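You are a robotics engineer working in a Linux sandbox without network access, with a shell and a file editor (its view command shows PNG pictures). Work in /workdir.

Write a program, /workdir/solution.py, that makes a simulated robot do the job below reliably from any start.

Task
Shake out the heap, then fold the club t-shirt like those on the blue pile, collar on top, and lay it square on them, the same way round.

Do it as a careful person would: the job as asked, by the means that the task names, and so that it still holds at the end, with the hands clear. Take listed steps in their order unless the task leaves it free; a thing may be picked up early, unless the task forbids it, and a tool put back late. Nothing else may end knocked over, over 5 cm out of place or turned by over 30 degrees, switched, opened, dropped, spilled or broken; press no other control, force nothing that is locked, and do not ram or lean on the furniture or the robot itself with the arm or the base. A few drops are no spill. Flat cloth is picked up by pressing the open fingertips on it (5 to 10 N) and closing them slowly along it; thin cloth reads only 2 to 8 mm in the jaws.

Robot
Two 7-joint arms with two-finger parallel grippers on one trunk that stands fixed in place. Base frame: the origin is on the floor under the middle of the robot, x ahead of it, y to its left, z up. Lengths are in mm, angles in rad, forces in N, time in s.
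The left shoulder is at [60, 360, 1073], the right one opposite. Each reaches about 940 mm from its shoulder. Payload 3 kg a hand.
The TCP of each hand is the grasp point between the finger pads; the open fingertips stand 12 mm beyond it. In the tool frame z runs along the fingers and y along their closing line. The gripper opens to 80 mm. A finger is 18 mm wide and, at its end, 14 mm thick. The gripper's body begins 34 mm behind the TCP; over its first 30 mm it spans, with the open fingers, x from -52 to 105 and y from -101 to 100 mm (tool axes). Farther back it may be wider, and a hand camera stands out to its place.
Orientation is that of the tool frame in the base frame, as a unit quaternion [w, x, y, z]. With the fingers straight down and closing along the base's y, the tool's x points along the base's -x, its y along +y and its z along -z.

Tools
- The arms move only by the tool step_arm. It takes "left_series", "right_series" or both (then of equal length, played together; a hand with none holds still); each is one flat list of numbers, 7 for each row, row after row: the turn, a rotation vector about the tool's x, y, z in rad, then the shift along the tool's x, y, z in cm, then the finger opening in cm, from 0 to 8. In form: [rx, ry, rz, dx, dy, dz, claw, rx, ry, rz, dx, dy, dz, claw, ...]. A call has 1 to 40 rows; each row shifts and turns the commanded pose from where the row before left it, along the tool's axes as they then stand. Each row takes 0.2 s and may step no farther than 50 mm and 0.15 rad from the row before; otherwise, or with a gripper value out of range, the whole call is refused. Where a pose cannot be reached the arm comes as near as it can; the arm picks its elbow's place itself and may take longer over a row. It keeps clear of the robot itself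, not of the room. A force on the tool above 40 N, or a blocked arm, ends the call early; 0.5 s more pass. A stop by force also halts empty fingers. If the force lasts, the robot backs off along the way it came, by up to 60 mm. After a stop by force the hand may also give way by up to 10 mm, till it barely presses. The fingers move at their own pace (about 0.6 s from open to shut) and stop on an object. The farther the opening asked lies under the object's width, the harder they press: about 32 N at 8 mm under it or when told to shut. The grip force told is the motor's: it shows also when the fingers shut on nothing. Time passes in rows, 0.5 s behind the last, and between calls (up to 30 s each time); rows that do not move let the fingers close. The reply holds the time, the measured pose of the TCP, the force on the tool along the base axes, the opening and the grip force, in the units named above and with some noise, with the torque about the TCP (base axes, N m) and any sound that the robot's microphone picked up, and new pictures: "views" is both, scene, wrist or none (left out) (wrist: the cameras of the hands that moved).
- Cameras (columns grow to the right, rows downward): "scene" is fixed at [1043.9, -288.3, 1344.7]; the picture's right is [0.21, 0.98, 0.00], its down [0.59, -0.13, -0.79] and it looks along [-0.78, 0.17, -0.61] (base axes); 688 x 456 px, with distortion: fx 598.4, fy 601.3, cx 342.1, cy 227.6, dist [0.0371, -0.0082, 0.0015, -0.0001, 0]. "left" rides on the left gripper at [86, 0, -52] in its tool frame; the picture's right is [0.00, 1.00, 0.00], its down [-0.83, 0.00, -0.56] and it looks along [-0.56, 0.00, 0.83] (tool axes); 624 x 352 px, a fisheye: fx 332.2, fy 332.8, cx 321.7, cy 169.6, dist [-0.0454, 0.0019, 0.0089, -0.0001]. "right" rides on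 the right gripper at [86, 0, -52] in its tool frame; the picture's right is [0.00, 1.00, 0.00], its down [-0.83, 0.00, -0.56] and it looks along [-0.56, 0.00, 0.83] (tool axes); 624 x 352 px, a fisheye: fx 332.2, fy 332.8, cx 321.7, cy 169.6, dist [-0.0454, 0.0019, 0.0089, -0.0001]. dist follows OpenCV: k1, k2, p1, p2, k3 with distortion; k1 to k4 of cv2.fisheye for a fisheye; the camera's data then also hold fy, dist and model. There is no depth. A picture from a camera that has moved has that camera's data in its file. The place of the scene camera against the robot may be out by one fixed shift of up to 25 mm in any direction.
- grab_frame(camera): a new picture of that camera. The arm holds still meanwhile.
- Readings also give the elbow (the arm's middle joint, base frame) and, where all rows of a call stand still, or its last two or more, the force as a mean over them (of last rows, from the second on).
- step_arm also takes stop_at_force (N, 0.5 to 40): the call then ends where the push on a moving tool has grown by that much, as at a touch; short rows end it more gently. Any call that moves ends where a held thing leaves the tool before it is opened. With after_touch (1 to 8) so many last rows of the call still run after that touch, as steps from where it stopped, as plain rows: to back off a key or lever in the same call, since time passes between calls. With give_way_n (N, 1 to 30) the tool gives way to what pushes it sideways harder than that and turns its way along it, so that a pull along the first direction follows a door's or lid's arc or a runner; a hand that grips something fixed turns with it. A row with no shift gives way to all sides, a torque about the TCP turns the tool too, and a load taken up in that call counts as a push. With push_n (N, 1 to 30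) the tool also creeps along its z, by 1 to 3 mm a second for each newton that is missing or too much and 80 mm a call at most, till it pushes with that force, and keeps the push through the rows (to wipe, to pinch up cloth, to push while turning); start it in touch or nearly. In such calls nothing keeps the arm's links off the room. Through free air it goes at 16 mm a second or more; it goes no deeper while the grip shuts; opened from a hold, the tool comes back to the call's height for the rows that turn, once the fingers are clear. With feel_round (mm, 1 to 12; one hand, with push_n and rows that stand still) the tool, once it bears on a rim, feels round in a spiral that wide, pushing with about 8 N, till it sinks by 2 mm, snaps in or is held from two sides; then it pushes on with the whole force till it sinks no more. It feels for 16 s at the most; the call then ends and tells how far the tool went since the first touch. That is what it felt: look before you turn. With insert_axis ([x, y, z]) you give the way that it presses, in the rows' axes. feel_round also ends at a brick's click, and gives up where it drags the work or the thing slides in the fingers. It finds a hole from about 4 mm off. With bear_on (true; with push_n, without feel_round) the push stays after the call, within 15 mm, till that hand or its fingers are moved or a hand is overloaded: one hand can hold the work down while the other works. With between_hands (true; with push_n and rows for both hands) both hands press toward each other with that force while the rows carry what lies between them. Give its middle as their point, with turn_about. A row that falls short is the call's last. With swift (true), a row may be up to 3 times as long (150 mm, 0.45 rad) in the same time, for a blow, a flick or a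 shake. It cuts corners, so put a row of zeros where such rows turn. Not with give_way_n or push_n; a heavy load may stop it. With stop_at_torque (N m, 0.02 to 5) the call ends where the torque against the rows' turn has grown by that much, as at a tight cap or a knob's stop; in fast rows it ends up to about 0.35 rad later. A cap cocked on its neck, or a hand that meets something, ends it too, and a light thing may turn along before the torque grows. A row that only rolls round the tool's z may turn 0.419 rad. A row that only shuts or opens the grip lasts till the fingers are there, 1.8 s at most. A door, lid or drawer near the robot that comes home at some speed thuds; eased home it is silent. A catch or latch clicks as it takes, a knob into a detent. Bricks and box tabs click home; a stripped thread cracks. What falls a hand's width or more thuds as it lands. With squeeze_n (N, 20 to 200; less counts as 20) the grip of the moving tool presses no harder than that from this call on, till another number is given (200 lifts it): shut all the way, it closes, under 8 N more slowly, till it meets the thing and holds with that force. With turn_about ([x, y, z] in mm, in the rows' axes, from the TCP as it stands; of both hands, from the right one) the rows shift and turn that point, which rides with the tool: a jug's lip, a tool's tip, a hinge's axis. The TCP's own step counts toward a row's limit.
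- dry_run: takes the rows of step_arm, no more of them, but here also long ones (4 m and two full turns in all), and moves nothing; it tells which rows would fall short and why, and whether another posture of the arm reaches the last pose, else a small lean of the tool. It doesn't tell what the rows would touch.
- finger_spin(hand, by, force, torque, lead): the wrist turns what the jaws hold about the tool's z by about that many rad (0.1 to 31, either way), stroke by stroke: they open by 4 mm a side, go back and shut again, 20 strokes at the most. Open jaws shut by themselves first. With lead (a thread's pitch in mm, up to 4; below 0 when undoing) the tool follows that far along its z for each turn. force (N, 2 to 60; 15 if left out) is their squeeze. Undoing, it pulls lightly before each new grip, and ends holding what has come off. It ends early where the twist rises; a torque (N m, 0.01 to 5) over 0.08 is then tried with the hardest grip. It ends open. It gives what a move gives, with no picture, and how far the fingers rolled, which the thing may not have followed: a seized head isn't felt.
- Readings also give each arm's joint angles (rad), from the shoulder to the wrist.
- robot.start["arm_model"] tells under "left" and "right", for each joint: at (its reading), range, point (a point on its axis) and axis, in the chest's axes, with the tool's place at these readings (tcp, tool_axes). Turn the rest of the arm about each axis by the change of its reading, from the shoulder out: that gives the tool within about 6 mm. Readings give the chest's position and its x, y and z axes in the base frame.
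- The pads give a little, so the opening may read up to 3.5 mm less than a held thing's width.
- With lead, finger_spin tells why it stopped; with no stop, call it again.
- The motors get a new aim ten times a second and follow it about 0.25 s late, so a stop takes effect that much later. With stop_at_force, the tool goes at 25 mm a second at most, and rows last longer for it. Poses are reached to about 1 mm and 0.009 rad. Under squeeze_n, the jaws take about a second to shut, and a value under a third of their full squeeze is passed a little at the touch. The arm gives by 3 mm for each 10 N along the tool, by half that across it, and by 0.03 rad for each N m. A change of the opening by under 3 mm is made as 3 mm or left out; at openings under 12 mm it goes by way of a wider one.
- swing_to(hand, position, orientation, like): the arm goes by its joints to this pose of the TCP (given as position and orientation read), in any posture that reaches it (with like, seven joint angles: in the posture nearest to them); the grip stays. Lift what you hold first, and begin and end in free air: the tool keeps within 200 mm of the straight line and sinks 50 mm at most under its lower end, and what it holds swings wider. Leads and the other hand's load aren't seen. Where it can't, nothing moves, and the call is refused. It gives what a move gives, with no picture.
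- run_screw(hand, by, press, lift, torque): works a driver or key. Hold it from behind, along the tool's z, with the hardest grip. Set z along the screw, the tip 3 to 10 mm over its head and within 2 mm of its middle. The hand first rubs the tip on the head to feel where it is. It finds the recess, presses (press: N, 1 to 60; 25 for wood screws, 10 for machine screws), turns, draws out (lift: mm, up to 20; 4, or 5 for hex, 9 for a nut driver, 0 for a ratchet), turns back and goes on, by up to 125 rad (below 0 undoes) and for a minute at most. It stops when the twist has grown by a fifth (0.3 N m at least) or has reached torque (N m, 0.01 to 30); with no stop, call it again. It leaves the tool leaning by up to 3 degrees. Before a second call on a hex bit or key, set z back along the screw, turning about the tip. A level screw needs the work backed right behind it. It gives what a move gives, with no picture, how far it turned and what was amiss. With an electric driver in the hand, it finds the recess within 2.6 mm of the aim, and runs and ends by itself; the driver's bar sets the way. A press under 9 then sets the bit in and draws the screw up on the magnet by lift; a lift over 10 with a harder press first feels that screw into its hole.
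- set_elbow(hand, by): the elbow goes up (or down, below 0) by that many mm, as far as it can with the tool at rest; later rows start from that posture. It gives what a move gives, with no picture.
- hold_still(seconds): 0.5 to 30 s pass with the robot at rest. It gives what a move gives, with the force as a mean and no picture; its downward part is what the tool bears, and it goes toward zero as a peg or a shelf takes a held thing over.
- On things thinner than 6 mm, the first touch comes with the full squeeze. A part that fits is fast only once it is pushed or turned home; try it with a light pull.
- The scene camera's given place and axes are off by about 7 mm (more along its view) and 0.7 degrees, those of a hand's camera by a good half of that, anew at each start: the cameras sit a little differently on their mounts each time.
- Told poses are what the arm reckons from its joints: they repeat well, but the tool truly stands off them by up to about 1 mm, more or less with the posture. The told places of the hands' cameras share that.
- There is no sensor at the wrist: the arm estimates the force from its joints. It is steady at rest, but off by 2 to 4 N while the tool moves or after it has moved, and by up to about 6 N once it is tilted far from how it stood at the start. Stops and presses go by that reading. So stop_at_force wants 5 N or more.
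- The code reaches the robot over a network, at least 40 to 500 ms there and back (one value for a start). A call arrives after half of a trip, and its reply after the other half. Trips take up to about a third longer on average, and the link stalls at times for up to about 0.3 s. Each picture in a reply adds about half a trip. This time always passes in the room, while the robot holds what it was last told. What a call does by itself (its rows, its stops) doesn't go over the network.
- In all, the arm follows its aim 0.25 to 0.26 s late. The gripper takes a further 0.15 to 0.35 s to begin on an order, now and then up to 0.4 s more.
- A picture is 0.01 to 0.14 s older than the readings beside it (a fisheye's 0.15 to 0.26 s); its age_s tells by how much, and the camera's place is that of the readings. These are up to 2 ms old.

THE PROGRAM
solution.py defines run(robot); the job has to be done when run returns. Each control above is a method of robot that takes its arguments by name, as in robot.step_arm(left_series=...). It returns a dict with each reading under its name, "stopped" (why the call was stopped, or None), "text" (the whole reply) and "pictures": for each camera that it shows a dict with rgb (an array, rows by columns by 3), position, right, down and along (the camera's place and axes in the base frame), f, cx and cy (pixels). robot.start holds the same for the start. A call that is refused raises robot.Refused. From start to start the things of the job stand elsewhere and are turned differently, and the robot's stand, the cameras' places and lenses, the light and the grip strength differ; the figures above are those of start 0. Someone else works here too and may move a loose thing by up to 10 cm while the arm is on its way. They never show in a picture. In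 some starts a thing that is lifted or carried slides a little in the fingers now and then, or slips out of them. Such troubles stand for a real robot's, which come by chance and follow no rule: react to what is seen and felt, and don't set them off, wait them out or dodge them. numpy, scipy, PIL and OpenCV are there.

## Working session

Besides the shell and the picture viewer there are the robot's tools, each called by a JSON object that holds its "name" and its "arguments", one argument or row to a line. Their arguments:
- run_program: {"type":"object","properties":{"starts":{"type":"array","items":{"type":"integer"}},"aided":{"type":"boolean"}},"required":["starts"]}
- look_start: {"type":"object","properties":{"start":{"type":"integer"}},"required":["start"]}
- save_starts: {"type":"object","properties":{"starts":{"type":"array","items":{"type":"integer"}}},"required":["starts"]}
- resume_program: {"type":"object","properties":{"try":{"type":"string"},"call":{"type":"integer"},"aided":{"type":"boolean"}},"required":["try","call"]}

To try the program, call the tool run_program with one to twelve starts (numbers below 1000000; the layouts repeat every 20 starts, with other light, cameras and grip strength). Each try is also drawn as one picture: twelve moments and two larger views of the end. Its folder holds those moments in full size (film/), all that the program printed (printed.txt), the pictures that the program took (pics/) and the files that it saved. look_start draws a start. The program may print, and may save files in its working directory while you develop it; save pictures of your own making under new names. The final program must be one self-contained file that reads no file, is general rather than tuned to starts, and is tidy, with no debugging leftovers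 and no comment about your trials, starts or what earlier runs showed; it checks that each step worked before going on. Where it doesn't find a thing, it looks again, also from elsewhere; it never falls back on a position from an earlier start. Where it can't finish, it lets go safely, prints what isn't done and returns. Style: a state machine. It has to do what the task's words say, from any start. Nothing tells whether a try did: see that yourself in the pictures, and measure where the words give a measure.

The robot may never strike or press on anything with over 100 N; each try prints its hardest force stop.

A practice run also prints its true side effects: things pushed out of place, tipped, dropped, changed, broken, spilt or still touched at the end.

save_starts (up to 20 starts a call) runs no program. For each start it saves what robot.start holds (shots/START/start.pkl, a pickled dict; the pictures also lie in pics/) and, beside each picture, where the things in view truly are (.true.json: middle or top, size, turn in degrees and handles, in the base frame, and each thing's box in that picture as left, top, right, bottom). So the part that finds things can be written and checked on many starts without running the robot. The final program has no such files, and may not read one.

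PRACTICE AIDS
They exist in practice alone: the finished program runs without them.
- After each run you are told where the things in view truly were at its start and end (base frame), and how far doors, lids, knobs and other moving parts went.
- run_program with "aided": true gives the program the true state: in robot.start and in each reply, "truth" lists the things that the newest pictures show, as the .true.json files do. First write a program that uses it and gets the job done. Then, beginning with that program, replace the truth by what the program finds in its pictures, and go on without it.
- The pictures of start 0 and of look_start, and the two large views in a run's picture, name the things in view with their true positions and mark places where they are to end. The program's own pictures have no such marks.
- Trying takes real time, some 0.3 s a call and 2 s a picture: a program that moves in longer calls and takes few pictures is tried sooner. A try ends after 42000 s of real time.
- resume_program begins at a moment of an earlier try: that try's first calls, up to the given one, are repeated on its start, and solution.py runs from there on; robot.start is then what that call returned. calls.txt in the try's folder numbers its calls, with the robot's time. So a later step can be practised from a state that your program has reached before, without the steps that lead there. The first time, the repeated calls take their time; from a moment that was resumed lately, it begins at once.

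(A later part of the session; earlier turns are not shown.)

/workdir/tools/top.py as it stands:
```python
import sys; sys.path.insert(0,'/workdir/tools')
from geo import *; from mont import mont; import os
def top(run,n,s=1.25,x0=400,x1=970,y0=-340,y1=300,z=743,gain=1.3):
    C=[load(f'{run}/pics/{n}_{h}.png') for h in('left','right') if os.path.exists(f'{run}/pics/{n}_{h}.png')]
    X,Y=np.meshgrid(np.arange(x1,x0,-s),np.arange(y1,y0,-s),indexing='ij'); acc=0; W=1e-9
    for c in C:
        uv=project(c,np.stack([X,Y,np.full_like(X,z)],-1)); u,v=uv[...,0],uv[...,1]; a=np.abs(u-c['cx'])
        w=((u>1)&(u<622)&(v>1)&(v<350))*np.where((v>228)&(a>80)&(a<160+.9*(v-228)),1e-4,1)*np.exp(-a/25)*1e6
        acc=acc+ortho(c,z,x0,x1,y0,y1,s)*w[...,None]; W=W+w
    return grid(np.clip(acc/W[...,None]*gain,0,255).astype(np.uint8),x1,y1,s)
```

{"name": "run_program", "arguments": {
  "starts": [0,11],
  "aided": true
}}

```text
start 0: the program crashed; ended at 303 s after 58 calls; force stops 0; side effects: shirt board was pushed out of place; picture: runs/010_start0/film.png
truly, at the start (base frame, mm): club t-shirt middle [621.0, -220.0, 775.0], its own corners (two of the hem, then the upper outer ends) [[702.0, -225.0, 742.0], [626.0, -243.0, 741.0], [604.0, -122.0, 741.0], [682.0, -293.0, 743.0]], the middle of its top edge [530.0, -167.0, 741.0], 17% lying open; folded club t-shirt middle [639.0, 104.0, 786.0], turned -105.0 degrees; folded club t-shirt middle [637.0, 106.0, 765.0], turned -108.0 degrees; shirt board middle [636.0, 106.0, 747.0], turned -106.0 degrees; parts box middle [458.0, -678.0, 1120.0], turned 178.0 degrees; parts box middle [462.0, -685.0, 1060.0], turned -174.0 degrees; parts box middle [452.0, -683.0, 1012.0], turned -177.0 degrees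; parts box middle [461.0, -677.0, 972.0], turned -177.0 degrees; parts box middle [685.0, -681.0, 1050.0], turned -178.0 degrees
truly, at the end (base frame, mm): club t-shirt middle [586.0, -155.0, 747.0], its own corners (two of the hem, then the upper outer ends) [[715.0, 86.0, 742.0], [471.0, 95.0, 744.0], [556.0, -292.0, 746.0], [713.0, -223.0, 746.0]], the middle of its top edge [552.0, -356.0, 742.0], 74% lying open
0 l[539,30,1212]e1 g79.5 q-0.0,1.7 r[538,-230,1213]e1 g79.9 q0.2,1.7 
  own [[732,96,742],[451,104,752],[582,-267,750],[748,-232,748],[550,-358,742]] 0.77
  fit [576. 101. 267.] up share 0.77
 #49 pinch n17 253+7.0 l[738,70,774]e1 g4.1 q-0.6,0.9 r[690,-308,774]e1 g3.7 q1.0,0.9 
 #50 hang n10 255+0.8 l[639,81,1220]e1 g4.1 q-0.3,1.6 r[639,-301,1220]e1 g3.7 q0.5,1.6 
 #51 shake n9 259+1.8 l[640,81,1220]e1 g4.1 q-0.3,1.6 r[638,-300,1220]e2 g3.7 q0.6,1.6 
 #52 lay_out n25 266+1.6 l[461,80,762]e1 g4.1 q-0.8,0.4 r[459,-300,762]e1 g3.3 q1.4,0.6 
== spread -> spread [44,12,(hem,shoulder,1,425,0),{l:[738,69],r:[691,-308]}] t266 r5166
 #53 look n15 270+1.3 l[538,30,1212]e1 g79.9 q-0.1,1.7 r[538,-230,1213]e1 g79.5 q0.2,1.7 
  own [[451,104,748],[709,89,742],[790,-259,741],[569,-258,753],[568,-356,742]] 0.74
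  fit [559.  99. 271.] down share 0.73
 #54 pinch n17 280+7.1 l[723,66,774]e1 g3.3 q-0.8,1.0 r[696,-302,774]e2 g3.7 q-0.3,0.6 
 #55 hang n10 283+0.8 l[639,74,1220]e1 g3.3 q-0.5,1.6 r[639,-294,1219]e1 g3.7 q-0.0,1.5 
 #56 shake n9 287+2.0 l[639,75,1220]e1 g3.3 q-0.5,1.6 r[637,-294,1221]e3 g3.7 q-0.0,1.5 
 #57 lay_out n25 294+1.7 l[460,74,762]e1 g3.3 q-1.1,0.6 r[458,-294,763]e2 g3.3 q-0.1,0.1 
== spread -> spread [58,33,(hem,shoulder,1,425,0),{l:[723,66],r:[698,-302]}] t294 r5957
 #58 look n15 302+5.6 l[539,31,1212]e1 g79.5 q-0.2,1.7 r[538,-230,1213]e2 g79.9 q0.1,1.6 
Traceback (most recent call last):
  File "solution.py", line 1058, in run
    Job(robot).run()
    ~~~~~~~~~~~~~~^^
  File "solution.py", line 1048, in run
    state = state()
  File "solution.py", line 1083, in g
    r = f(self, *a, **k); L = self.arms.reply if cls is Job else None
  File "solution.py", line 906, in spread
    shirt = self.see_shirt()
  File "solution.py", line 1083, in g
    r = f(self, *a, **k); L = self.arms.reply if cls is Job else None
  File "solution.py", line 659, in see_shirt
    view = PlanView(self.look(places), z, self.board)
                    ~~~~~~~~~^^^^^^^^
  File "solution.py", line 616, in look
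    ran = a.play(views='wrist')
  File "solution.py", line 1074, in _noisy_play
    if L['t'] > _LIMIT + _noisy_play.t0: raise SystemError('practice limit')
                                         ^^^^^^^^^^^^^^^^^^^^^^^^^^^^^^^^^^^
SystemError: practice limit

start 11: the program crashed; ended at 305 s after 64 calls; force stops 1, the hardest at 49 N; side effects: shirt board was pushed out of place; club tee is still touched; picture: runs/010_start11/film.png
truly, at the start (base frame, mm): club t-shirt middle [639.0, -200.0, 775.0], its own corners (two of the hem, then the upper outer ends) [[558.0, -195.0, 742.0], [634.0, -177.0, 741.0], [656.0, -298.0, 741.0], [578.0, -127.0, 743.0]], the middle of its top edge [730.0, -253.0, 741.0], 17% lying open; parts box middle [461.0, -677.0, 972.0], turned -177.0 degrees; parts box middle [452.0, -683.0, 1012.0], turned -177.0 degrees; parts box middle [462.0, -685.0, 1060.0], turned -174.0 degrees; folded club t-shirt middle [656.0, 214.0, 786.0], turned -98.0 degrees; folded club t-shirt middle [654.0, 211.0, 765.0], turned -101.0 degrees; shirt board middle [654.0, 216.0, 747.0], turned -99.0 degrees; parts box middle [689.0, -678.0, 1002.0], turned -179.0 degrees; parts box middle [682.0, -683.0, 967.0], turned -180.0 degrees
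truly, at the end (base frame, mm): club t-shirt middle [614.0, -149.0, 748.0], its own corners (two of the hem, then the upper outer ends) [[487.0, 92.0, 746.0], [763.0, 89.0, 744.0], [825.0, -255.0, 741.0], [583.0, -270.0, 780.0]], the middle of its top edge [575.0, -253.0, 743.0], 64% lying open; shirt board middle [641.0, 395.0, 747.0], turned -85.0 degrees; folded club t-shirt middle [644.0, 394.0, 786.0], turned -83.0 degrees; folded club t-shirt middle [644.0, 402.0, 765.0], turned -86.0 degrees; parts box middle [461.0, -679.0, 622.0], turned -178.0 degrees; parts box middle [460.0, -675.0, 577.0], turned 178.0 degrees; parts box middle [461.0, -677.0, 972.0], turned -177.0 degrees; parts box middle [459.0, -675.0, 537.0], turned 178.0 degrees
y_out n25 258+1.0 l[475,74,763]e2 g3.3 q-0.2,0.3 r[475,-291,763]e1 g4.2 q0.4,0.2 
== spread -> spread [62,53,(hem,shoulder,1,425,0),{l:[822,38],r:[472,32]}] t258 r5238
 #55 look n15 263+1.5 l[540,32,1213]e2 g79.8 q0.1,1.7 r[540,-232,1213]e2 g79.5 q0.0,1.6 
  own [[780,81,742],[470,76,742],[512,-238,741],[840,-286,748],[584,-254,746]] 0.76
  fit [590.  90. 267.] up share 0.76
 #56 pinch n16 268+1.6 l[750,66,755]e19 g43.8 q-0.3,0.9 r[825,-272,756]e19 g43.5 q0.4,0.9 in row 14 (right hand): the force on the tool passed its limit
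Trying again: a hand was stopped
 #57 recover n1 273+5.7 l[750,65,756]e1 g4.2 q-0.3,0.9 r[826,-272,756]e1 g2.4 q0.4,0.9 
 #58 recover n3 276+1.5 l[750,66,846]e0 g40.2 q-0.3,1.0 r[824,-271,847]e1 g40.2 q0.4,1.0 
 #59 look n11 279+1.0 l[539,30,1212]e1 g80.1 q0.1,1.7 r[538,-228,1210]e3 g80.1 q0.0,1.6 
  own [[781,81,742],[474,82,742],[514,-236,741],[840,-292,748],[593,-250,746]] 0.75
  fit [598.  91. 267.] up share 0.76
 #60 pinch n17 289+6.8 l[751,64,773]e1 g3.6 q-0.3,0.9 r[726,-289,773]e1 g7.2 q0.4,0.7 
 #61 hang n10 292+1.0 l[639,60,1220]e1 g3.6 q-0.1,1.6 r[637,-279,1218]e4 g7.2 q0.0,1.5 
 #62 hang n6 294+1.1 l[640,84,1220]e56 g3.6 q-0.1,1.5 r[637,-302,1219]e59 g3.6 q0.0,1.5 in row 3 (left hand): the force on the tool changed by as much
 #63 shake n10 298+1.9 l[640,75,1220]e1 g3.6 q-0.1,1.6 r[637,-291,1218]e1 g3.6 q0.0,1.5 
 #64 lay_out n25 305+1.8 l[476,73,762]e2 g3.3 q-0.4,0.3 r[480,-290,764]e5 g3.3 q0.5,0.2 
Traceback (most recent call last):
  File "solution.py", line 1058, in run
    Job(robot).run()
    ~~~~~~~~~~~~~~^^
  File "solution.py", line 1048, in run
    state = state()
  File "solution.py", line 1083, in g
    r = f(self, *a, **k); L = self.arms.reply if cls is Job else None
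  File "solution.py", line 919, in spread
    self.lay_out(kind[3], LAY_X + 15 * (doubt > 35))
    ~~~~~~~~~~~~^^^^^^^^^^^^^^^^^^^^^^^^^^^^^^^^^^^^
  File "solution.py", line 809, in lay_out
    self.carry(HANDS)
    ~~~~~~~~~~^^^^^^^
  File "solution.py", line 726, in carry
    ran = self.arms.play(**options)
  File "solution.py", line 1074, in _noisy_play
    if L['t'] > _LIMIT + _noisy_play.t0: raise SystemError('practice limit')
                                         ^^^^^^^^^^^^^^^^^^^^^^^^^^^^^^^^^^^
SystemError: practice limit
```

```bash
cd /workdir; cut -c1-190 runs/010_start0/printed.txt | head -110; python3 tools/tops.py runs/010_start0 s=1.8 c=4
```

```text
 #1 look n7 2+0.8 l[549,150,1213]e0 g79.9 q0.1,1.6 r[509,-190,1212]e0 g79.9 q0.1,1.6 
  board [632. 101. -16.] []
 #2 push n30 9+1.1 l[718,85,830]e1 g79.9 q-0.4,1.3 r[400,-369,1120]e1 g79.9 q-0.0,1.3 
 #3 look n14 13+1.0 l[541,226,1212]e1 g79.9 q0.0,1.6 r[509,-190,1213]e1 g79.9 q0.1,1.6 
  board [646. 228.  10.] []
 #4 push n29 20+1.2 l[642,249,830]e2 g79.9 q-0.5,0.9 r[400,-370,1121]e1 g79.9 q-0.0,1.3 
 #5 look n14 24+0.9 l[524,407,1213]e2 g79.9 q-0.0,1.6 r[510,-189,1213]e1 g79.9 q0.1,1.6 
  board [618. 396.  10.] []
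== clear_table -> shake_out  t24 r54
 #6 look n9 27+1.2 l[540,31,1212]e1 g79.9 q0.1,1.7 r[539,-229,1213]e1 g79.9 q0.1,1.6 
  own [[702,-225,742],[626,-243,741],[604,-122,741],[682,-293,743],[530,-167,741]] 0.17
 #7 shake_out n13 36+6.2 l[400,371,1120]e1 g79.9 q-0.1,1.2 r[624,-219,873]e1 g4.1 q-0.1,0.7 
 #8 shake_out n11 39+0.8 r[630,61,1240]e1 g4.1 q-0.1,1.5 
 #9 shake n9 42+1.1 r[630,60,1240]e1 g4.1 q-0.1,1.5 
 #10 look n33 50+1.4 l[540,31,1213]e1 g79.9 q0.1,1.7 r[540,-230,1214]e1 g79.9 q0.1,1.6 
  own [[629,-81,778],[625,-128,767],[514,-55,745],[694,-48,745],[528,-103,741]] 0.23
== shake_out -> hang_from_tip  t50 r394
 #11 pinch n25 56+1.8 l[683,-62,774]e2 g4.1 q-0.4,0.9 r[401,-370,1120]e1 g79.9 q0.0,1.3 
 #12 hang_from n14 60+0.7 l[631,-109,1371]e2 g4.1 q-0.2,1.1 
 #13 shake n9 64+1.9 l[630,-108,1371]e2 g4.1 q-0.2,1.1 
 #14 hang_from n25 69+0.9 l[800,202,831]e2 g4.1 q-0.2,1.0 
== hang_from_tip -> stretch_ends  t69 r706
 #15 look n7 72+0.8 r[540,-179,1213]e1 g79.9 q0.1,1.6 
  own [[622,-74,752],[673,-247,742],[621,-205,745],[797,216,824],[673,18,742]] 0.32
 #16 pinch n14 82+7.2 l[801,202,831]e2 g4.1 q-0.2,1.0 r[658,-223,775]e1 g3.0 q-0.3,0.6 
 #17 hang n8 84+0.8 l[640,109,1131]e2 g4.1 q-0.1,1.3 r[641,-327,1131]e2 g3.0 q-0.0,1.2 
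 #18 hang n6 86+0.7 l[641,127,1131]e58 g4.1 q-0.1,1.3 r[642,-346,1130]e59 g3.0 q-0.0,1.2 in row 2 (left hand): the force on the tool changed by as much
 #19 shake n10 89+0.9 l[641,118,1130]e1 g4.1 q-0.1,1.3 r[640,-336,1130]e1 g3.0 q-0.0,1.2 
 #20 lay_out n23 94+0.8 l[500,118,762]e1 g3.7 q-0.3,0.3 r[499,-336,762]e1 g2.6 q-0.4,0.2 
== stretch_ends -> spread  t94 r1212
 #21 look n13 98+1.1 l[539,30,1212]e1 g79.9 q0.0,1.7 r[538,-230,1212]e1 g79.9 q0.1,1.6 
  own [[641,-213,742],[515,-369,742],[855,-230,743],[488,139,750],[745,34,742]] 0.69
  fit [ 419. -297.   46.] up share 0.67
 #22 pinch n17 108+6.5 l[597,91,774]e1 g4.1 q-0.3,0.5 r[800,-105,773]e2 g3.3 q-0.5,0.9 
 #23 hang n11 111+0.8 l[641,33,1200]e2 g4.1 q-0.2,1.6 r[640,-252,1199]e1 g3.3 q-0.0,1.4 
 #24 shake n9 114+1.0 l[639,32,1201]e1 g4.1 q-0.2,1.6 r[639,-251,1201]e2 g3.3 q-0.0,1.4 
 #25 lay_out n27 120+0.7 l[461,32,763]e1 g3.7 q-0.6,0.4 r[459,-252,762]e1 g3.3 q-0.5,0.2 
== spread -> spread [63,3,(shoulder,shoulder,-1,405,55),{l:[596,91],r:[801,-105]}] t120 r1672
 #26 look n15 124+1.2 l[540,31,1212]e1 g79.9 q-0.0,1.7 r[538,-230,1213]e1 g79.9 q0.1,1.6 
  own [[838,32,742],[787,-296,749],[529,-321,746],[513,39,745],[512,-122,746]] 0.73
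  fit [ 821. -154.  177.] down share 0.71
 #27 pinch n16 134+6.7 l[814,10,777]e1 g3.7 q-0.6,0.5 r[470,18,774]e2 g7.0 q-0.6,0.5 
 #28 hang n17 138+0.7 l[640,53,1219]e1 g3.3 q-0.1,1.6 r[640,-273,1220]e1 g6.7 q-0.1,1.5 
 #29 hang n6 141+1.8 l[640,97,1220]e43 g3.3 q-0.1,1.5 r[640,-316,1220]e44 g3.3 q-0.1,1.5 in row 4 (left hand): the force on the tool changed by as much
 #30 shake n10 144+1.1 l[640,88,1219]e1 g3.3 q-0.1,1.6 r[640,-306,1220]e0 g3.3 q-0.1,1.5 
 #31 lay_out n25 150+0.8 l[476,88,762]e1 g3.3 q-0.1,0.3 r[474,-306,764]e2 g3.3 q-0.9,0.3 
== spread -> spread [87,58,(hem,shoulder,1,425,0),{l:[813,9],r:[472,19]}] t150 r2304
 #32 look n15 158+5.5 l[540,30,1212]e0 g79.5 q0.1,1.7 r[538,-230,1213]e2 g79.5 q0.3,1.7 
  own [[454,98,742],[756,95,742],[860,-264,761],[535,-257,746],[587,-239,746]] 0.75
  fit [584.  96. 271.] down share 0.73
 #33 pinch n17 169+7.0 l[743,77,774]e1 g3.3 q-0.2,0.9 r[844,-250,776]e1 g5.5 q1.0,1.0 
 #34 hang n11 172+1.0 l[639,62,1255]e1 g3.3 q-0.1,1.7 r[639,-282,1256]e1 g5.5 q0.5,1.7 
 #35 shake n9 175+1.4 l[640,60,1254]e1 g3.3 q-0.1,1.7 r[640,-282,1255]e1 g5.5 q0.6,1.7 
 #36 lay_out n26 181+0.8 l[460,62,762]e0 g3.3 q-0.3,0.3 r[460,-282,764]e2 g5.5 q1.4,0.7 
== spread -> spread [51,19,(hem,sleeve,1,460,30),{l:[742,77],r:[844,-250]}] t181 r3118
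 #37 look n15 185+1.3 l[538,30,1212]e1 g79.5 q0.1,1.7 r[539,-232,1214]e2 g79.9 q0.5,1.8 
  own [[739,126,744],[461,75,747],[452,-293,782],[845,-152,748],[635,-252,741]] 0.77
  fit [562. 107. 279.] up share 0.76
 #38 pinch n16 196+6.9 l[724,101,774]e0 g3.7 q-0.3,0.8 r[751,-240,775]e2 g5.2 q1.2,1.1 
 #39 hang n10 198+0.8 l[639,54,1220]e2 g3.7 q-0.1,1.6 r[640,-274,1220]e1 g5.2 q0.8,1.7 
 #40 hang n6 201+1.2 l[639,85,1220]e55 g3.7 q-0.1,1.5 r[640,-305,1221]e55 g5.2 q0.7,1.7 in row 3 (left hand): the force on the tool changed by as much
 #41 shake n10 204+1.7 l[639,76,1220]e2 g3.7 q-0.1,1.6 r[639,-295,1221]e1 g5.2 q0.7,1.7 
 #42 lay_out n25 211+1.6 l[476,76,762]e1 g3.7 q-0.4,0.3 r[474,-296,764]e2 g4.8 q1.5,0.8 
== spread -> spread [86,66,(hem,shoulder,1,425,0),{l:[723,101],r:[752,-240]}] t211 r3927
 #43 look n15 215+1.2 l[539,30,1213]e0 g79.9 q0.0,1.7 r[539,-231,1214]e2 g79.9 q0.3,1.7 
  own [[476,96,746],[739,69,742],[774,-264,741],[592,-251,763],[568,-337,768]] 0.72
  fit [580.  83. 264.] down share 0.71
 #44 pinch n18 226+7.0 l[737,46,774]e1 g3.7 q-0.4,0.9 r[672,-335,774]e1 g3.0 q1.2,1.0 
 #45 hang n10 228+0.7 l[640,84,1219]e1 g3.7 q-0.2,1.6 r[639,-303,1220]e1 g3.0 q0.6,1.6 
 #46 shake n9 231+1.1 l[640,83,1220]e0 g3.7 q-0.2,1.6 r[639,-303,1220]e1 g3.0 q0.6,1.6 
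 #47 lay_out n25 237+0.8 l[461,83,762]e1 g3.7 q-0.6,0.3 r[458,-304,763]e2 g3.0 q1.4,0.6 
== spread -> spread [10,9,(hem,shoulder,1,425,0),{l:[736,46],r:[674,-335]}] t237 r4609
 #48 look n15 242+2.0 l[539,30,1212]e1 g79.5 q-0.0,1.7 r[538,-230,1213]e1 g79.9 q0.2,1.7 
  own [[732,96,742],[451,104,752],[582,-267,750],[748,-232,748],[550,-358,742]] 0.77
  fit [576. 101. 267.] up share 0.77
 #49 pinch n17 253+7.0 l[738,70,774]e1 g4.1 q-0.6,0.9 r[690,-308,774]e1 g3.7 q1.0,0.9 
 #50 hang n10 255+0.8 l[639,81,1220]e1 g4.1 q-0.3,1.6 r[639,-301,1220]e1 g3.7 q0.5,1.6 
 #51 shake n9 259+1.8 l[640,81,1220]e1 g4.1 q-0.3,1.6 r[638,-300,1220]e2 g3.7 q0.6,1.6 
 #52 lay_out n25 266+1.6 l[461,80,762]e1 g4.1 q-0.8,0.4 r[459,-300,762]e1 g3.3 q1.4,0.6 
== spread -> spread [44,12,(hem,shoulder,1,425,0),{l:[738,69],r:[691,-308]}] t266 r5166
 #53 look n15 270+1.3 l[538,30,1212]e1 g79.9 q-0.1,1.7 r[538,-230,1213]e1 g79.5 q0.2,1.7 
  own [[451,104,748],[709,89,742],[790,-259,741],[569,-258,753],[568,-356,742]] 0.74
  fit [559.  99. 271.] down share 0.73
 #54 pinch n17 280+7.1 l[723,66,774]e1 g3.3 q-0.8,1.0 r[696,-302,774]e2 g3.7 q-0.3,0.6 
 #55 hang n10 283+0.8 l[639,74,1220]e1 g3.3 q-0.5,1.6 r[639,-294,1219]e1 g3.7 q-0.0,1.5 
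 #56 shake n9 287+2.0 l[639,75,1220]e1 g3.3 q-0.5,1.6 r[637,-294,1221]e3 g3.7 q-0.0,1.5 
 #57 lay_out n25 294+1.7 l[460,74,762]e1 g3.3 q-1.1,0.6 r[458,-294,763]e2 g3.3 q-0.1,0.1 
== spread -> spread [58,33,(hem,shoulder,1,425,0),{l:[723,66],r:[698,-302]}] t294 r5957
 #58 look n15 302+5.6 l[539,31,1212]e1 g79.5 q-0.2,1.7 r[538,-230,1213]e2 g79.9 q0.1,1.6 
Traceback (most recent call last):
  File "solution.py", line 1058, in run
    Job(robot).run()
    ~~~~~~~~~~~~~~^^
  File "solution.py", line 1048, in run
    state = state()
  File "solution.py", line 1083, in g
    r = f(self, *a, **k); L = self.arms.reply if cls is Job else None
  File "solution.py", line 906, in spread
    shirt = self.see_shirt()
  File "solution.py", line 1083, in g
    r = f(self, *a, **k); L = self.arms.reply if cls is Job else None
  File "solution.py", line 659, in see_shirt
    view = PlanView(self.look(places), z, self.board)
                    ~~~~~~~~~^^^^^^^^
  File "solution.py", line 616, in look
    ran = a.play(views='wrist')
```

View /workdir/view/a.png

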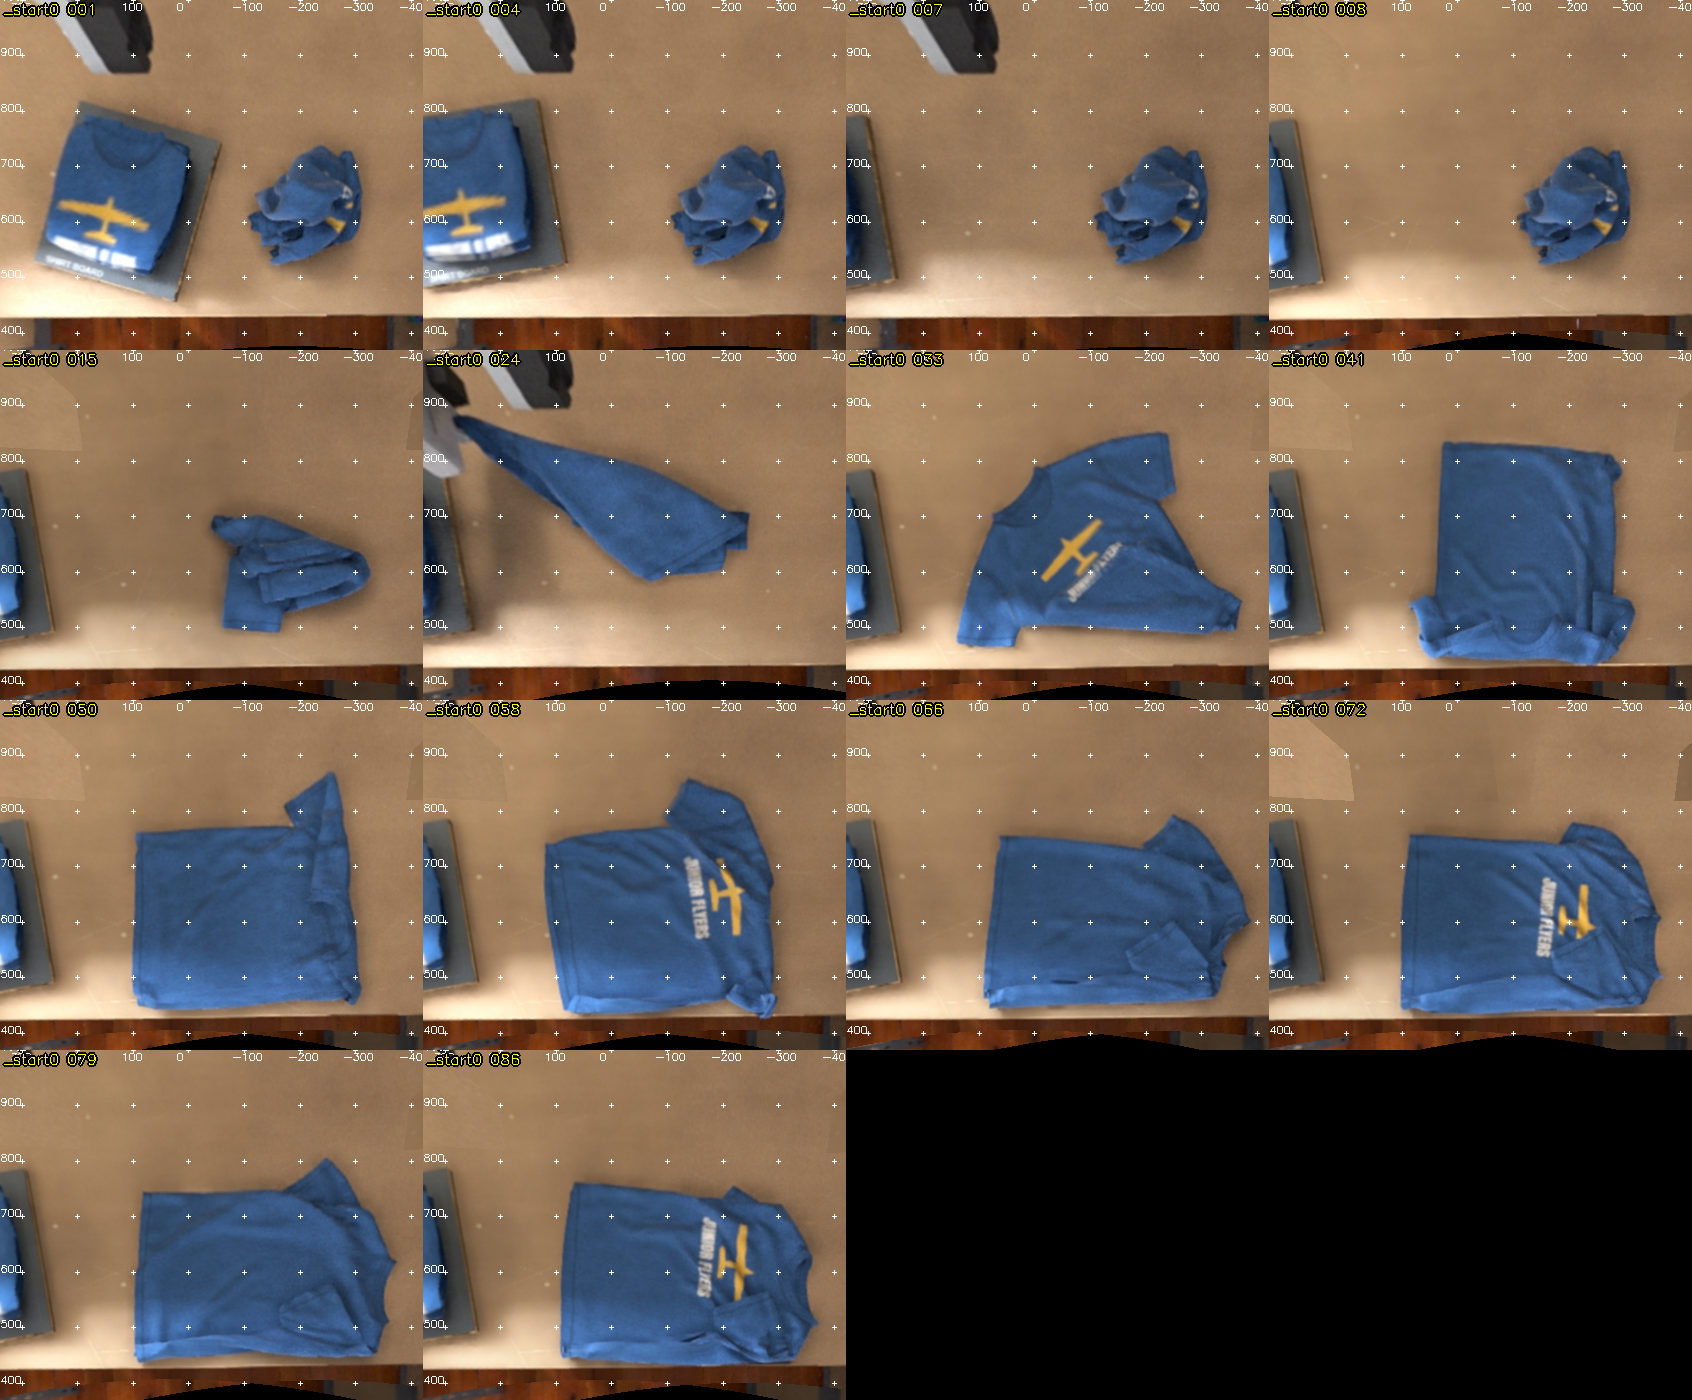

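```bash
cd /workdir; cut -c1-190 runs/010_start11/printed.txt | sed -n 8,98p
```

```text
  board [632. 397.   5.] []
== clear_table -> shake_out  t24 r50
 #6 look n9 28+1.5 l[539,30,1212]e1 g80.1 q0.1,1.7 r[540,-230,1213]e1 g80.1 q0.1,1.6 
  own [[558,-195,742],[634,-177,741],[656,-298,741],[578,-127,743],[730,-253,741]] 0.17
 #7 shake_out n13 37+6.8 l[400,370,1120]e1 g80.1 q-0.1,1.3 r[632,-198,872]e1 g3.0 q-0.2,0.7 
 #8 shake_out n11 40+0.9 r[632,60,1241]e2 g3.0 q-0.2,1.5 
 #9 shake n9 43+1.5 r[631,60,1240]e1 g3.0 q-0.2,1.5 
 #10 look n33 52+1.7 l[539,30,1212]e0 g80.1 q0.1,1.7 r[540,-230,1213]e1 g80.1 q0.1,1.6 
  own [[602,-129,744],[590,-125,760],[691,-91,741],[545,-131,744],[717,-80,756]] 0.24
== shake_out -> hang_from_tip  t52 r396
 #11 pinch n24 60+3.4 l[669,-75,773]e2 g6.6 q-0.3,0.9 r[401,-370,1120]e1 g80.1 q0.1,1.3 
 #12 hang_from n14 64+0.9 l[630,-110,1370]e1 g6.3 q-0.1,1.1 
 #13 shake n9 66+1.2 l[630,-110,1369]e1 g6.3 q-0.1,1.1 
 #14 hang_from n25 73+1.2 l[799,201,830]e1 g6.0 q-0.2,1.0 
== hang_from_tip -> stretch_ends  t73 r753
 #15 look n7 75+0.9 r[540,-180,1213]e1 g80.1 q0.1,1.6 
  own [[552,-158,751],[620,-60,741],[797,201,787],[702,85,744],[816,216,797]] 0.36
== stretch_ends -> hang_from_tip  t75 r816
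 #16 pinch n31 88+6.9 l[399,451,1120]e1 g40.2 q-0.0,1.2 r[575,-140,775]e1 g4.5 q-0.4,0.5 
 #17 hang_from n14 92+0.9 r[631,-110,1370]e1 g4.5 q-0.1,1.7 
 #18 shake n9 95+1.4 r[631,-110,1371]e1 g4.5 q-0.1,1.7 
 #19 hang_from n25 102+1.7 r[801,-420,832]e2 g4.5 q-0.2,0.9 
== hang_from_tip -> stretch_ends  t102 r1288
 #20 look n12 105+1.1 l[539,-38,1213]e2 g80.1 q-0.1,1.7 
  own [[777,-408,827],[741,-248,741],[528,-33,745],[694,-138,777],[644,-31,758]] 0.35
 #21 pinch n14 112+3.7 l[538,-43,774]e2 g3.9 q-0.5,0.6 r[800,-421,831]e1 g4.5 q-0.2,0.9 
 #22 hang n10 115+0.9 l[640,114,1130]e1 g3.6 q-0.2,1.3 r[640,-333,1130]e0 g4.5 q-0.0,1.2 
 #23 hang n5 118+2.8 l[639,174,1130]e11 g3.6 q-0.1,1.3 r[640,-393,1131]e12 g4.8 q-0.0,1.2 in row 5 (left hand): the force on the tool changed by as much
 #24 shake n10 121+1.0 l[639,166,1131]e2 g3.6 q-0.1,1.3 r[638,-384,1130]e2 g4.8 q-0.0,1.2 
 #25 lay_out n22 127+1.0 l[499,166,762]e1 g3.6 q-0.7,0.4 r[501,-383,763]e2 g4.8 q-0.1,0.2 
== stretch_ends -> spread  t127 r1886
 #26 look n13 132+2.2 l[540,31,1212]e1 g80.1 q-0.1,1.7 r[540,-231,1213]e1 g80.1 q0.1,1.6 
  own [[491,-366,775],[669,-179,742],[460,117,747],[806,-247,749],[713,13,742]] 0.65
  fit [ 366. -301.   44.] down share 0.64
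 #27 pinch n15 139+4.2 l[558,84,774]e1 g3.0 q-0.7,0.6 r[754,-122,774]e2 g3.3 q-0.1,0.8 
 #28 hang n10 142+1.0 l[641,32,1200]e1 g3.0 q-0.5,1.6 r[640,-254,1200]e2 g3.3 q0.0,1.4 
 #29 shake n9 146+1.9 l[640,32,1200]e1 g3.0 q-0.5,1.6 r[641,-252,1200]e1 g3.3 q-0.0,1.4 
 #30 lay_out n25 152+1.1 l[460,32,763]e1 g3.0 q-1.0,0.6 r[461,-252,762]e1 g3.0 q0.1,0.1 
== spread -> spread [62,2,(shoulder,shoulder,-1,405,55),{l:[558,82],r:[753,-121]}] t152 r2417
 #31 look n15 157+2.0 l[540,32,1212]e2 g80.1 q-0.2,1.7 r[540,-231,1212]e2 g79.8 q0.0,1.6 
  own [[844,-313,742],[841,15,748],[500,67,741],[528,-318,747],[517,-126,747]] 0.77
  fit [ 835. -160.  180.] up share 0.77
 #32 pinch n16 163+2.9 l[458,-8,774]e2 g3.3 q-1.0,0.7 r[463,-290,773]e2 g3.6 q0.1,0.2 
 #33 hang n10 166+1.1 l[640,23,1200]e1 g3.3 q-0.5,1.6 r[641,-244,1199]e2 g3.6 q0.0,1.4 
 #34 hang n8 168+1.0 l[640,54,1201]e86 g3.3 q-0.5,1.6 r[640,-273,1200]e87 g3.6 q0.0,1.4 in row 3 (left hand): the force on the tool changed by as much
 #35 shake n10 172+1.2 l[640,45,1200]e2 g3.3 q-0.5,1.6 r[640,-264,1200]e1 g3.6 q0.0,1.4 
 #36 lay_out n25 178+0.9 l[475,44,763]e1 g3.3 q-1.1,0.6 r[476,-264,762]e1 g3.3 q0.1,0.2 
== spread -> spread [141,86,(shoulder,shoulder,-1,405,55),{l:[458,-10],r:[463,-289]}] t178 r3126
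 #37 look n15 182+1.8 l[540,32,1212]e2 g79.8 q-0.2,1.7 r[541,-231,1213]e2 g79.5 q0.0,1.6 
  own [[849,-286,742],[858,46,742],[559,112,750],[523,-302,747],[516,-86,746]] 0.79
  fit [ 844. -101.  176.] up share 0.79
 #38 pinch n17 188+2.5 l[477,66,774]e2 g3.6 q-1.0,0.6 r[471,-212,774]e1 g3.9 q0.2,0.2 
 #39 hang n10 191+1.0 l[641,22,1200]e2 g3.6 q-0.6,1.7 r[641,-243,1201]e3 g3.9 q0.0,1.4 
 #40 hang n8 193+0.3 l[641,38,1200]e103 g3.6 q-0.6,1.6 r[641,-259,1200]e101 g3.9 q0.0,1.4 in row 2 (left hand): the force on the tool changed by as much
 #41 shake n10 196+1.4 l[640,28,1200]e1 g3.6 q-0.5,1.6 r[640,-249,1200]e1 g3.9 q0.0,1.4 
 #42 lay_out n25 202+1.0 l[474,29,763]e2 g3.6 q-1.1,0.7 r[475,-249,763]e1 g3.9 q0.3,0.2 
== spread -> spread [148,93,(shoulder,shoulder,-1,405,55),{l:[477,64],r:[470,-211]}] t202 r3740
 #43 look n15 207+1.5 l[539,32,1213]e2 g80.1 q-0.2,1.7 r[539,-230,1213]e1 g79.8 q0.0,1.6 
  own [[849,-313,742],[844,30,743],[524,120,753],[540,-297,751],[512,-124,746]] 0.78
  fit [ 839. -147.  180.] up share 0.78
 #44 pinch n16 213+2.5 l[464,3,774]e3 g3.9 q-1.0,0.7 r[470,-275,774]e1 g3.9 q0.4,0.2 
 #45 hang n10 216+0.9 l[639,23,1201]e3 g3.9 q-0.6,1.7 r[640,-242,1201]e1 g3.9 q0.0,1.4 
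 #46 hang n8 218+0.7 l[639,44,1200]e97 g3.9 q-0.5,1.6 r[640,-264,1200]e96 g3.9 q0.0,1.4 in row 3 (left hand): the force on the tool changed by as much
 #47 shake n10 221+1.3 l[640,35,1200]e1 g3.9 q-0.5,1.6 r[640,-254,1200]e0 g3.9 q0.0,1.4 
 #48 lay_out n26 228+1.2 l[474,35,764]e2 g3.9 q-1.1,0.7 r[474,-254,763]e1 g3.9 q0.5,0.2 
== spread -> spread [161,94,(shoulder,shoulder,-1,405,55),{l:[466,1],r:[471,-275]}] t228 r4551
 #49 look n15 232+1.3 l[540,32,1213]e2 g80.1 q-0.2,1.7 r[539,-231,1213]e1 g80.1 q0.0,1.6 
  own [[843,-285,751],[847,49,742],[549,125,755],[529,-300,746],[518,-92,746]] 0.78
  fit [ 837. -123.  179.] up share 0.78
 #50 pinch n17 242+7.0 l[821,38,777]e1 g3.6 q-1.0,0.7 r[472,32,774]e0 g6.3 q0.3,0.5 
 #51 hang n16 247+1.1 l[640,59,1220]e1 g3.6 q-0.3,1.6 r[640,-278,1220]e1 g4.2 q0.0,1.5 
 #52 hang n6 249+1.1 l[640,82,1221]e58 g3.6 q-0.3,1.6 r[639,-300,1221]e60 g4.2 q0.0,1.5 in row 3 (right hand): the force on the tool changed by as muc
 #53 shake n10 252+1.3 l[640,72,1221]e1 g3.6 q-0.3,1.6 r[639,-292,1221]e2 g4.2 q0.0,1.5 
 #54 lay_out n25 258+1.0 l[475,74,763]e2 g3.3 q-0.2,0.3 r[475,-291,763]e1 g4.2 q0.4,0.2 
== spread -> spread [62,53,(hem,shoulder,1,425,0),{l:[822,38],r:[472,32]}] t258 r5238
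 #55 look n15 263+1.5 l[540,32,1213]e2 g79.8 q0.1,1.7 r[540,-232,1213]e2 g79.5 q0.0,1.6 
  own [[780,81,742],[470,76,742],[512,-238,741],[840,-286,748],[584,-254,746]] 0.76
  fit [590.  90. 267.] up share 0.76
 #56 pinch n16 268+1.6 l[750,66,755]e19 g43.8 q-0.3,0.9 r[825,-272,756]e19 g43.5 q0.4,0.9 in row 14 (right hand): the force on the tool passed its limit
Trying again: a hand was stopped
 #57 recover n1 273+5.7 l[750,65,756]e1 g4.2 q-0.3,0.9 r[826,-272,756]e1 g2.4 q0.4,0.9 
 #58 recover n3 276+1.5 l[750,66,846]e0 g40.2 q-0.3,1.0 r[824,-271,847]e1 g40.2 q0.4,1.0 
 #59 look n11 279+1.0 l[539,30,1212]e1 g80.1 q0.1,1.7 r[538,-228,1210]e3 g80.1 q0.0,1.6 
  own [[781,81,742],[474,82,742],[514,-236,741],[840,-292,748],[593,-250,746]] 0.75
  fit [598.  91. 267.] up share 0.76
 #60 pinch n17 289+6.8 l[751,64,773]e1 g3.6 q-0.3,0.9 r[726,-289,773]e1 g7.2 q0.4,0.7 
 #61 hang n10 292+1.0 l[639,60,1220]e1 g3.6 q-0.1,1.6 r[637,-279,1218]e4 g7.2 q0.0,1.5 
 #62 hang n6 294+1.1 l[640,84,1220]e56 g3.6 q-0.1,1.5 r[637,-302,1219]e59 g3.6 q0.0,1.5 in row 3 (left hand): the force on the tool changed by as much
 #63 shake n10 298+1.9 l[640,75,1220]e1 g3.6 q-0.1,1.6 r[637,-291,1218]e1 g3.6 q0.0,1.5 
 #64 lay_out n25 305+1.8 l[476,73,762]e2 g3.3 q-0.4,0.3 r[480,-290,764]e5 g3.3 q0.5,0.2 
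Traceback (most recent call last):
```

```bash
cd /workdir; python3 tools/tops.py runs/010_start11 s=1.8 c=4 a=9; ls runs/010_start0 runs/010_start0/film; ls runs/010_start0/pics | wc -l
```

```text
runs/010_start0:
calls.txt
film
film.png
pics
printed.txt
solution.py

runs/010_start0/film:
00_0s.png
01_27s.png
02_41s.png
03_63s.png
04_89s.png
05_114s.png
06_134s.png
07_158s.png
08_196s.png
09_242s.png
10_270s.png
11_303s.png
60
```

View /workdir/view/a.png

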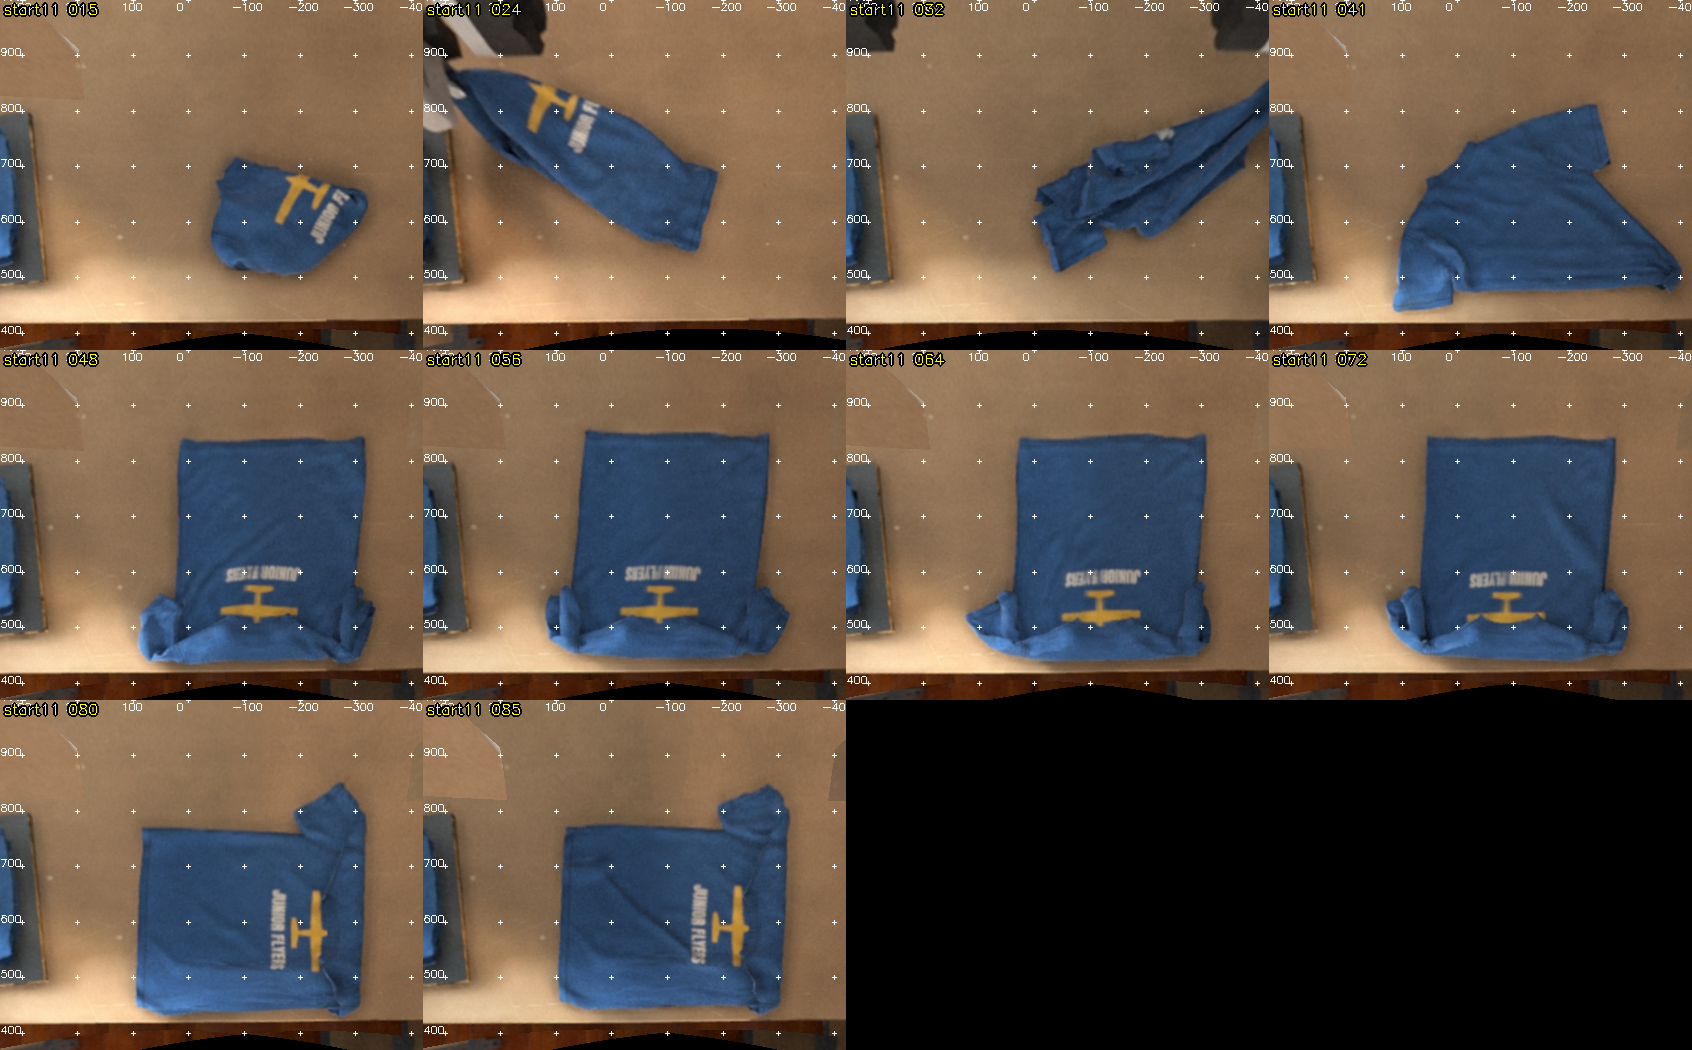

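```bash
cd /workdir; grep -h -E "own|lies_open|open" runs/006_start18/printed.txt runs/006_start11/printed.txt runs/009_start11/printed.txt | cut -c1-200 | head -50; cat lab/samples.py | cut -c1-220; ls runs/006_start18/pics runs/006_start11/pics | tr '\n' ' ' | sed 's/[0-9a-z_]*.json//g'; cat runs/010_start0/calls.txt | head -5
```

```text
   own [[702, -225, 742], [626, -243, 741], [604, -122, 741], [682, -293, 743]] [530, -167, 741] 0.17
   own [[641, -97, 752], [591, -130, 772], [536, -69, 744], [691, -99, 744]] [540, -125, 742] 0.22
   own [[640, -97, 752], [591, -129, 768], [537, -67, 743], [691, -99, 744]] [540, -126, 741] 0.22
   own [[637, -97, 750], [589, -130, 783], [534, -65, 773], [691, -99, 745]] [551, -121, 752] 0.2
   own [[662, 134, 751], [680, -71, 742], [572, -345, 755], [588, -118, 746]] [609, -310, 751] 0.37
   own [[660, 133, 751], [680, -71, 742], [586, -349, 741], [588, -118, 746]] [609, -310, 749] 0.38
   own [[671, 130, 775], [680, -71, 742], [600, -356, 769], [588, -118, 746]] [615, -315, 774] 0.34
   own [[610, 279, 1193], [599, 41, 992], [591, -258, 1188], [595, -65, 1043]] [605, -217, 1193] 0.18
   own [[470, 258, 752], [701, 52, 742], [464, -250, 741], [641, -60, 741]] [490, -193, 751] 0.38
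   own [[472, 259, 752], [700, 48, 742], [464, -250, 741], [641, -60, 741]] [490, -193, 751] 0.38
   own [[463, 256, 782], [700, 43, 773], [474, -251, 741], [643, -53, 741]] [500, -192, 750] 0.34
   own [[585, 171, 1300], [614, -144, 1290], [649, -145, 911], [601, 174, 961]] [576, 20, 860] 0.12
   own [[370, 133, 952], [413, -137, 943], [422, -135, 559], [480, 148, 622]] [370, 40, 516] 0.14
   own [[840, 122, 756], [880, -130, 767], [495, -156, 742], [580, 208, 745]] [474, 77, 742] 0.73
   own [[869, 160, 746], [891, -136, 748], [495, -156, 742], [580, 208, 744]] [474, 77, 742] 0.75
   own [[558, -195, 742], [634, -177, 741], [656, -298, 741], [578, -127, 743]] [730, -253, 741] 0.17
   own [[581, -155, 742], [600, -153, 763], [692, -116, 741], [509, -156, 743]] [702, -83, 755] 0.26
   own [[581, -155, 742], [600, -153, 762], [692, -116, 741], [509, -155, 743]] [702, -82, 755] 0.26
   own [[581, -155, 742], [599, -153, 762], [690, -114, 741], [518, -147, 745]] [689, -76, 753] 0.25
   own [[636, 37, 767], [684, 69, 744], [582, 65, 750], [557, -270, 743]] [529, -207, 742] 0.37
   own [[642, 33, 749], [682, 67, 740], [583, 66, 748], [557, -270, 743]] [530, -207, 742] 0.38
   own [[654, 37, 771], [656, 60, 758], [603, 70, 747], [557, -272, 748]] [537, -207, 745] 0.35
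   own [[587, 84, 916], [592, 225, 1175], [579, 200, 1129], [558, -210, 1136]] [572, -93, 1151] 0.19
   own [[763, 84, 742], [478, 198, 742], [513, 183, 741], [531, -188, 741]] [511, -90, 742] 0.48
   own [[763, 84, 742], [478, 198, 742], [513, 183, 741], [532, -188, 741]] [511, -90, 742] 0.48
   own [[759, 92, 779], [487, 199, 742], [519, 182, 741], [522, -180, 744]] [508, -92, 742] 0.42
   own [[632, 213, 1296], [580, 212, 1002], [576, -136, 912], [614, -168, 1208]] [609, -196, 1180] 0.11
   own [[504, 203, 770], [725, 238, 745], [793, -128, 741], [560, -158, 751]] [569, -212, 754] 0.72
   own [[504, 203, 770], [725, 235, 754], [793, -128, 741], [560, -158, 751]] [571, -206, 758] 0.72
   own [[499, 229, 753], [725, 233, 785], [788, -121, 741], [547, -157, 753]] [562, -194, 765] 0.7
   own [[543, 33, 1094], [615, 285, 1301], [597, 9, 1051], [630, -225, 1236]] [615, -223, 1205] 0.17
   own [[610, 61, 742], [485, 265, 747], [732, 6, 748], [526, -205, 752]] [573, -226, 742] 0.49
   own [[610, 61, 742], [485, 265, 747], [735, 5, 744], [525, -206, 752]] [573, -226, 742] 0.49
   own [[610, 61, 742], [485, 265, 747], [729, 14, 777], [516, -207, 767]] [570, -214, 757] 0.46
  own [[558,-195,742],[634,-177,741],[656,-298,741],[578,-127,743],[730,-253,741]] 0.17
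  own [[595,-165,742],[590,-189,771],[711,-44,744],[518,-115,745],[625,-53,760]] 0.28
  own [[572,-115,742],[703,-42,759],[800,339,804],[601,-130,767],[627,150,742]] 0.4
  own [[787,-311,746],[752,-136,745],[771,234,766],[803,-289,765],[716,-20,760]] 0.28
  own [[806,-321,755],[890,-167,741],[861,219,753],[531,-82,749],[722,134,742]] 0.69
  own [[536,-209,742],[555,120,743],[836,240,749],[854,-281,759],[786,-22,747]] 0.71
  fit 0.71 [523. -51.   4.] False down share 0.71
  own [[818,102,760],[587,139,753],[658,-173,741],[900,-199,768],[752,-113,742]] 0.65
  fit 0.65 [671. 149. -85.] True down share 0.58
  own [[553,107,742],[816,103,754],[775,-238,747],[459,-240,759],[652,-152,751]] 0.62
  fit 0.69 [ 702.  216. -103.] True down share 0.62
import sys; sys.path.insert(0,'/workdir/tools')
from top import *
S=[('009_start11',n) for n in ('027','036','044','052','060','067','073','080')]+[('006_start18',n) for n in ('027','039')]+[('006_start11',n) for n in ('029','039','048')]
if __name__=='__main__':
    I=[top('runs/'+r,n,s=1.8,x0=390,x1=1000,y0=-400,y1=330) for r,n in S[1:]]
    mont(I,'view/a.png',4,1,[r+' '+n for r,n in S[1:]])
runs/006_start11/pics:  000_left.png  000_right.png  000_scene.png  003_left.png  003_right.png  007_left.png  007_right.png  009_left.png  009_right.png  010_right.png  017_left.png  017_right.png  018_left.png  018_right.png  020_left.png  020_right.png  023_left.png  023_right.png  023_scene.png  029_left.png  029_right.png  030_left.png  030_right.png  032_left.png  032_right.png  035_left.png  035_right.png  035_scene.png  039_left.png  039_right.png  041_left.png  041_right.png  042_left.png  042_right.png  045_left.png  045_right.png  045_scene.png  048_left.png  048_right.png  050_left.png  050_right.png  051_left.png  051_right.png  runs/006_start18/pics: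  000_left.png  000_right.png  000_scene.png  003_left.png  003_right.png  007_left.png  007_right.png  009_left.png  009_right.png  010_right.png  017_left.png  017_right.png  018_left.png  018_right.png  020_left.png  020_right.png  023_left.png  023_right.png  023_scene.png  027_left.png  027_right.png  029_left.png  029_right.png  030_left.png  030_right.png  033_left.png  033_right.png  033_scene.png  037_scene.png  038_scene.png  039_left.png  039_right.png 1 2.2 s step_arm
2 9.3 s step_arm
3 13.1 s step_arm
4 20.1 s step_arm
5 23.8 s step_arm
```

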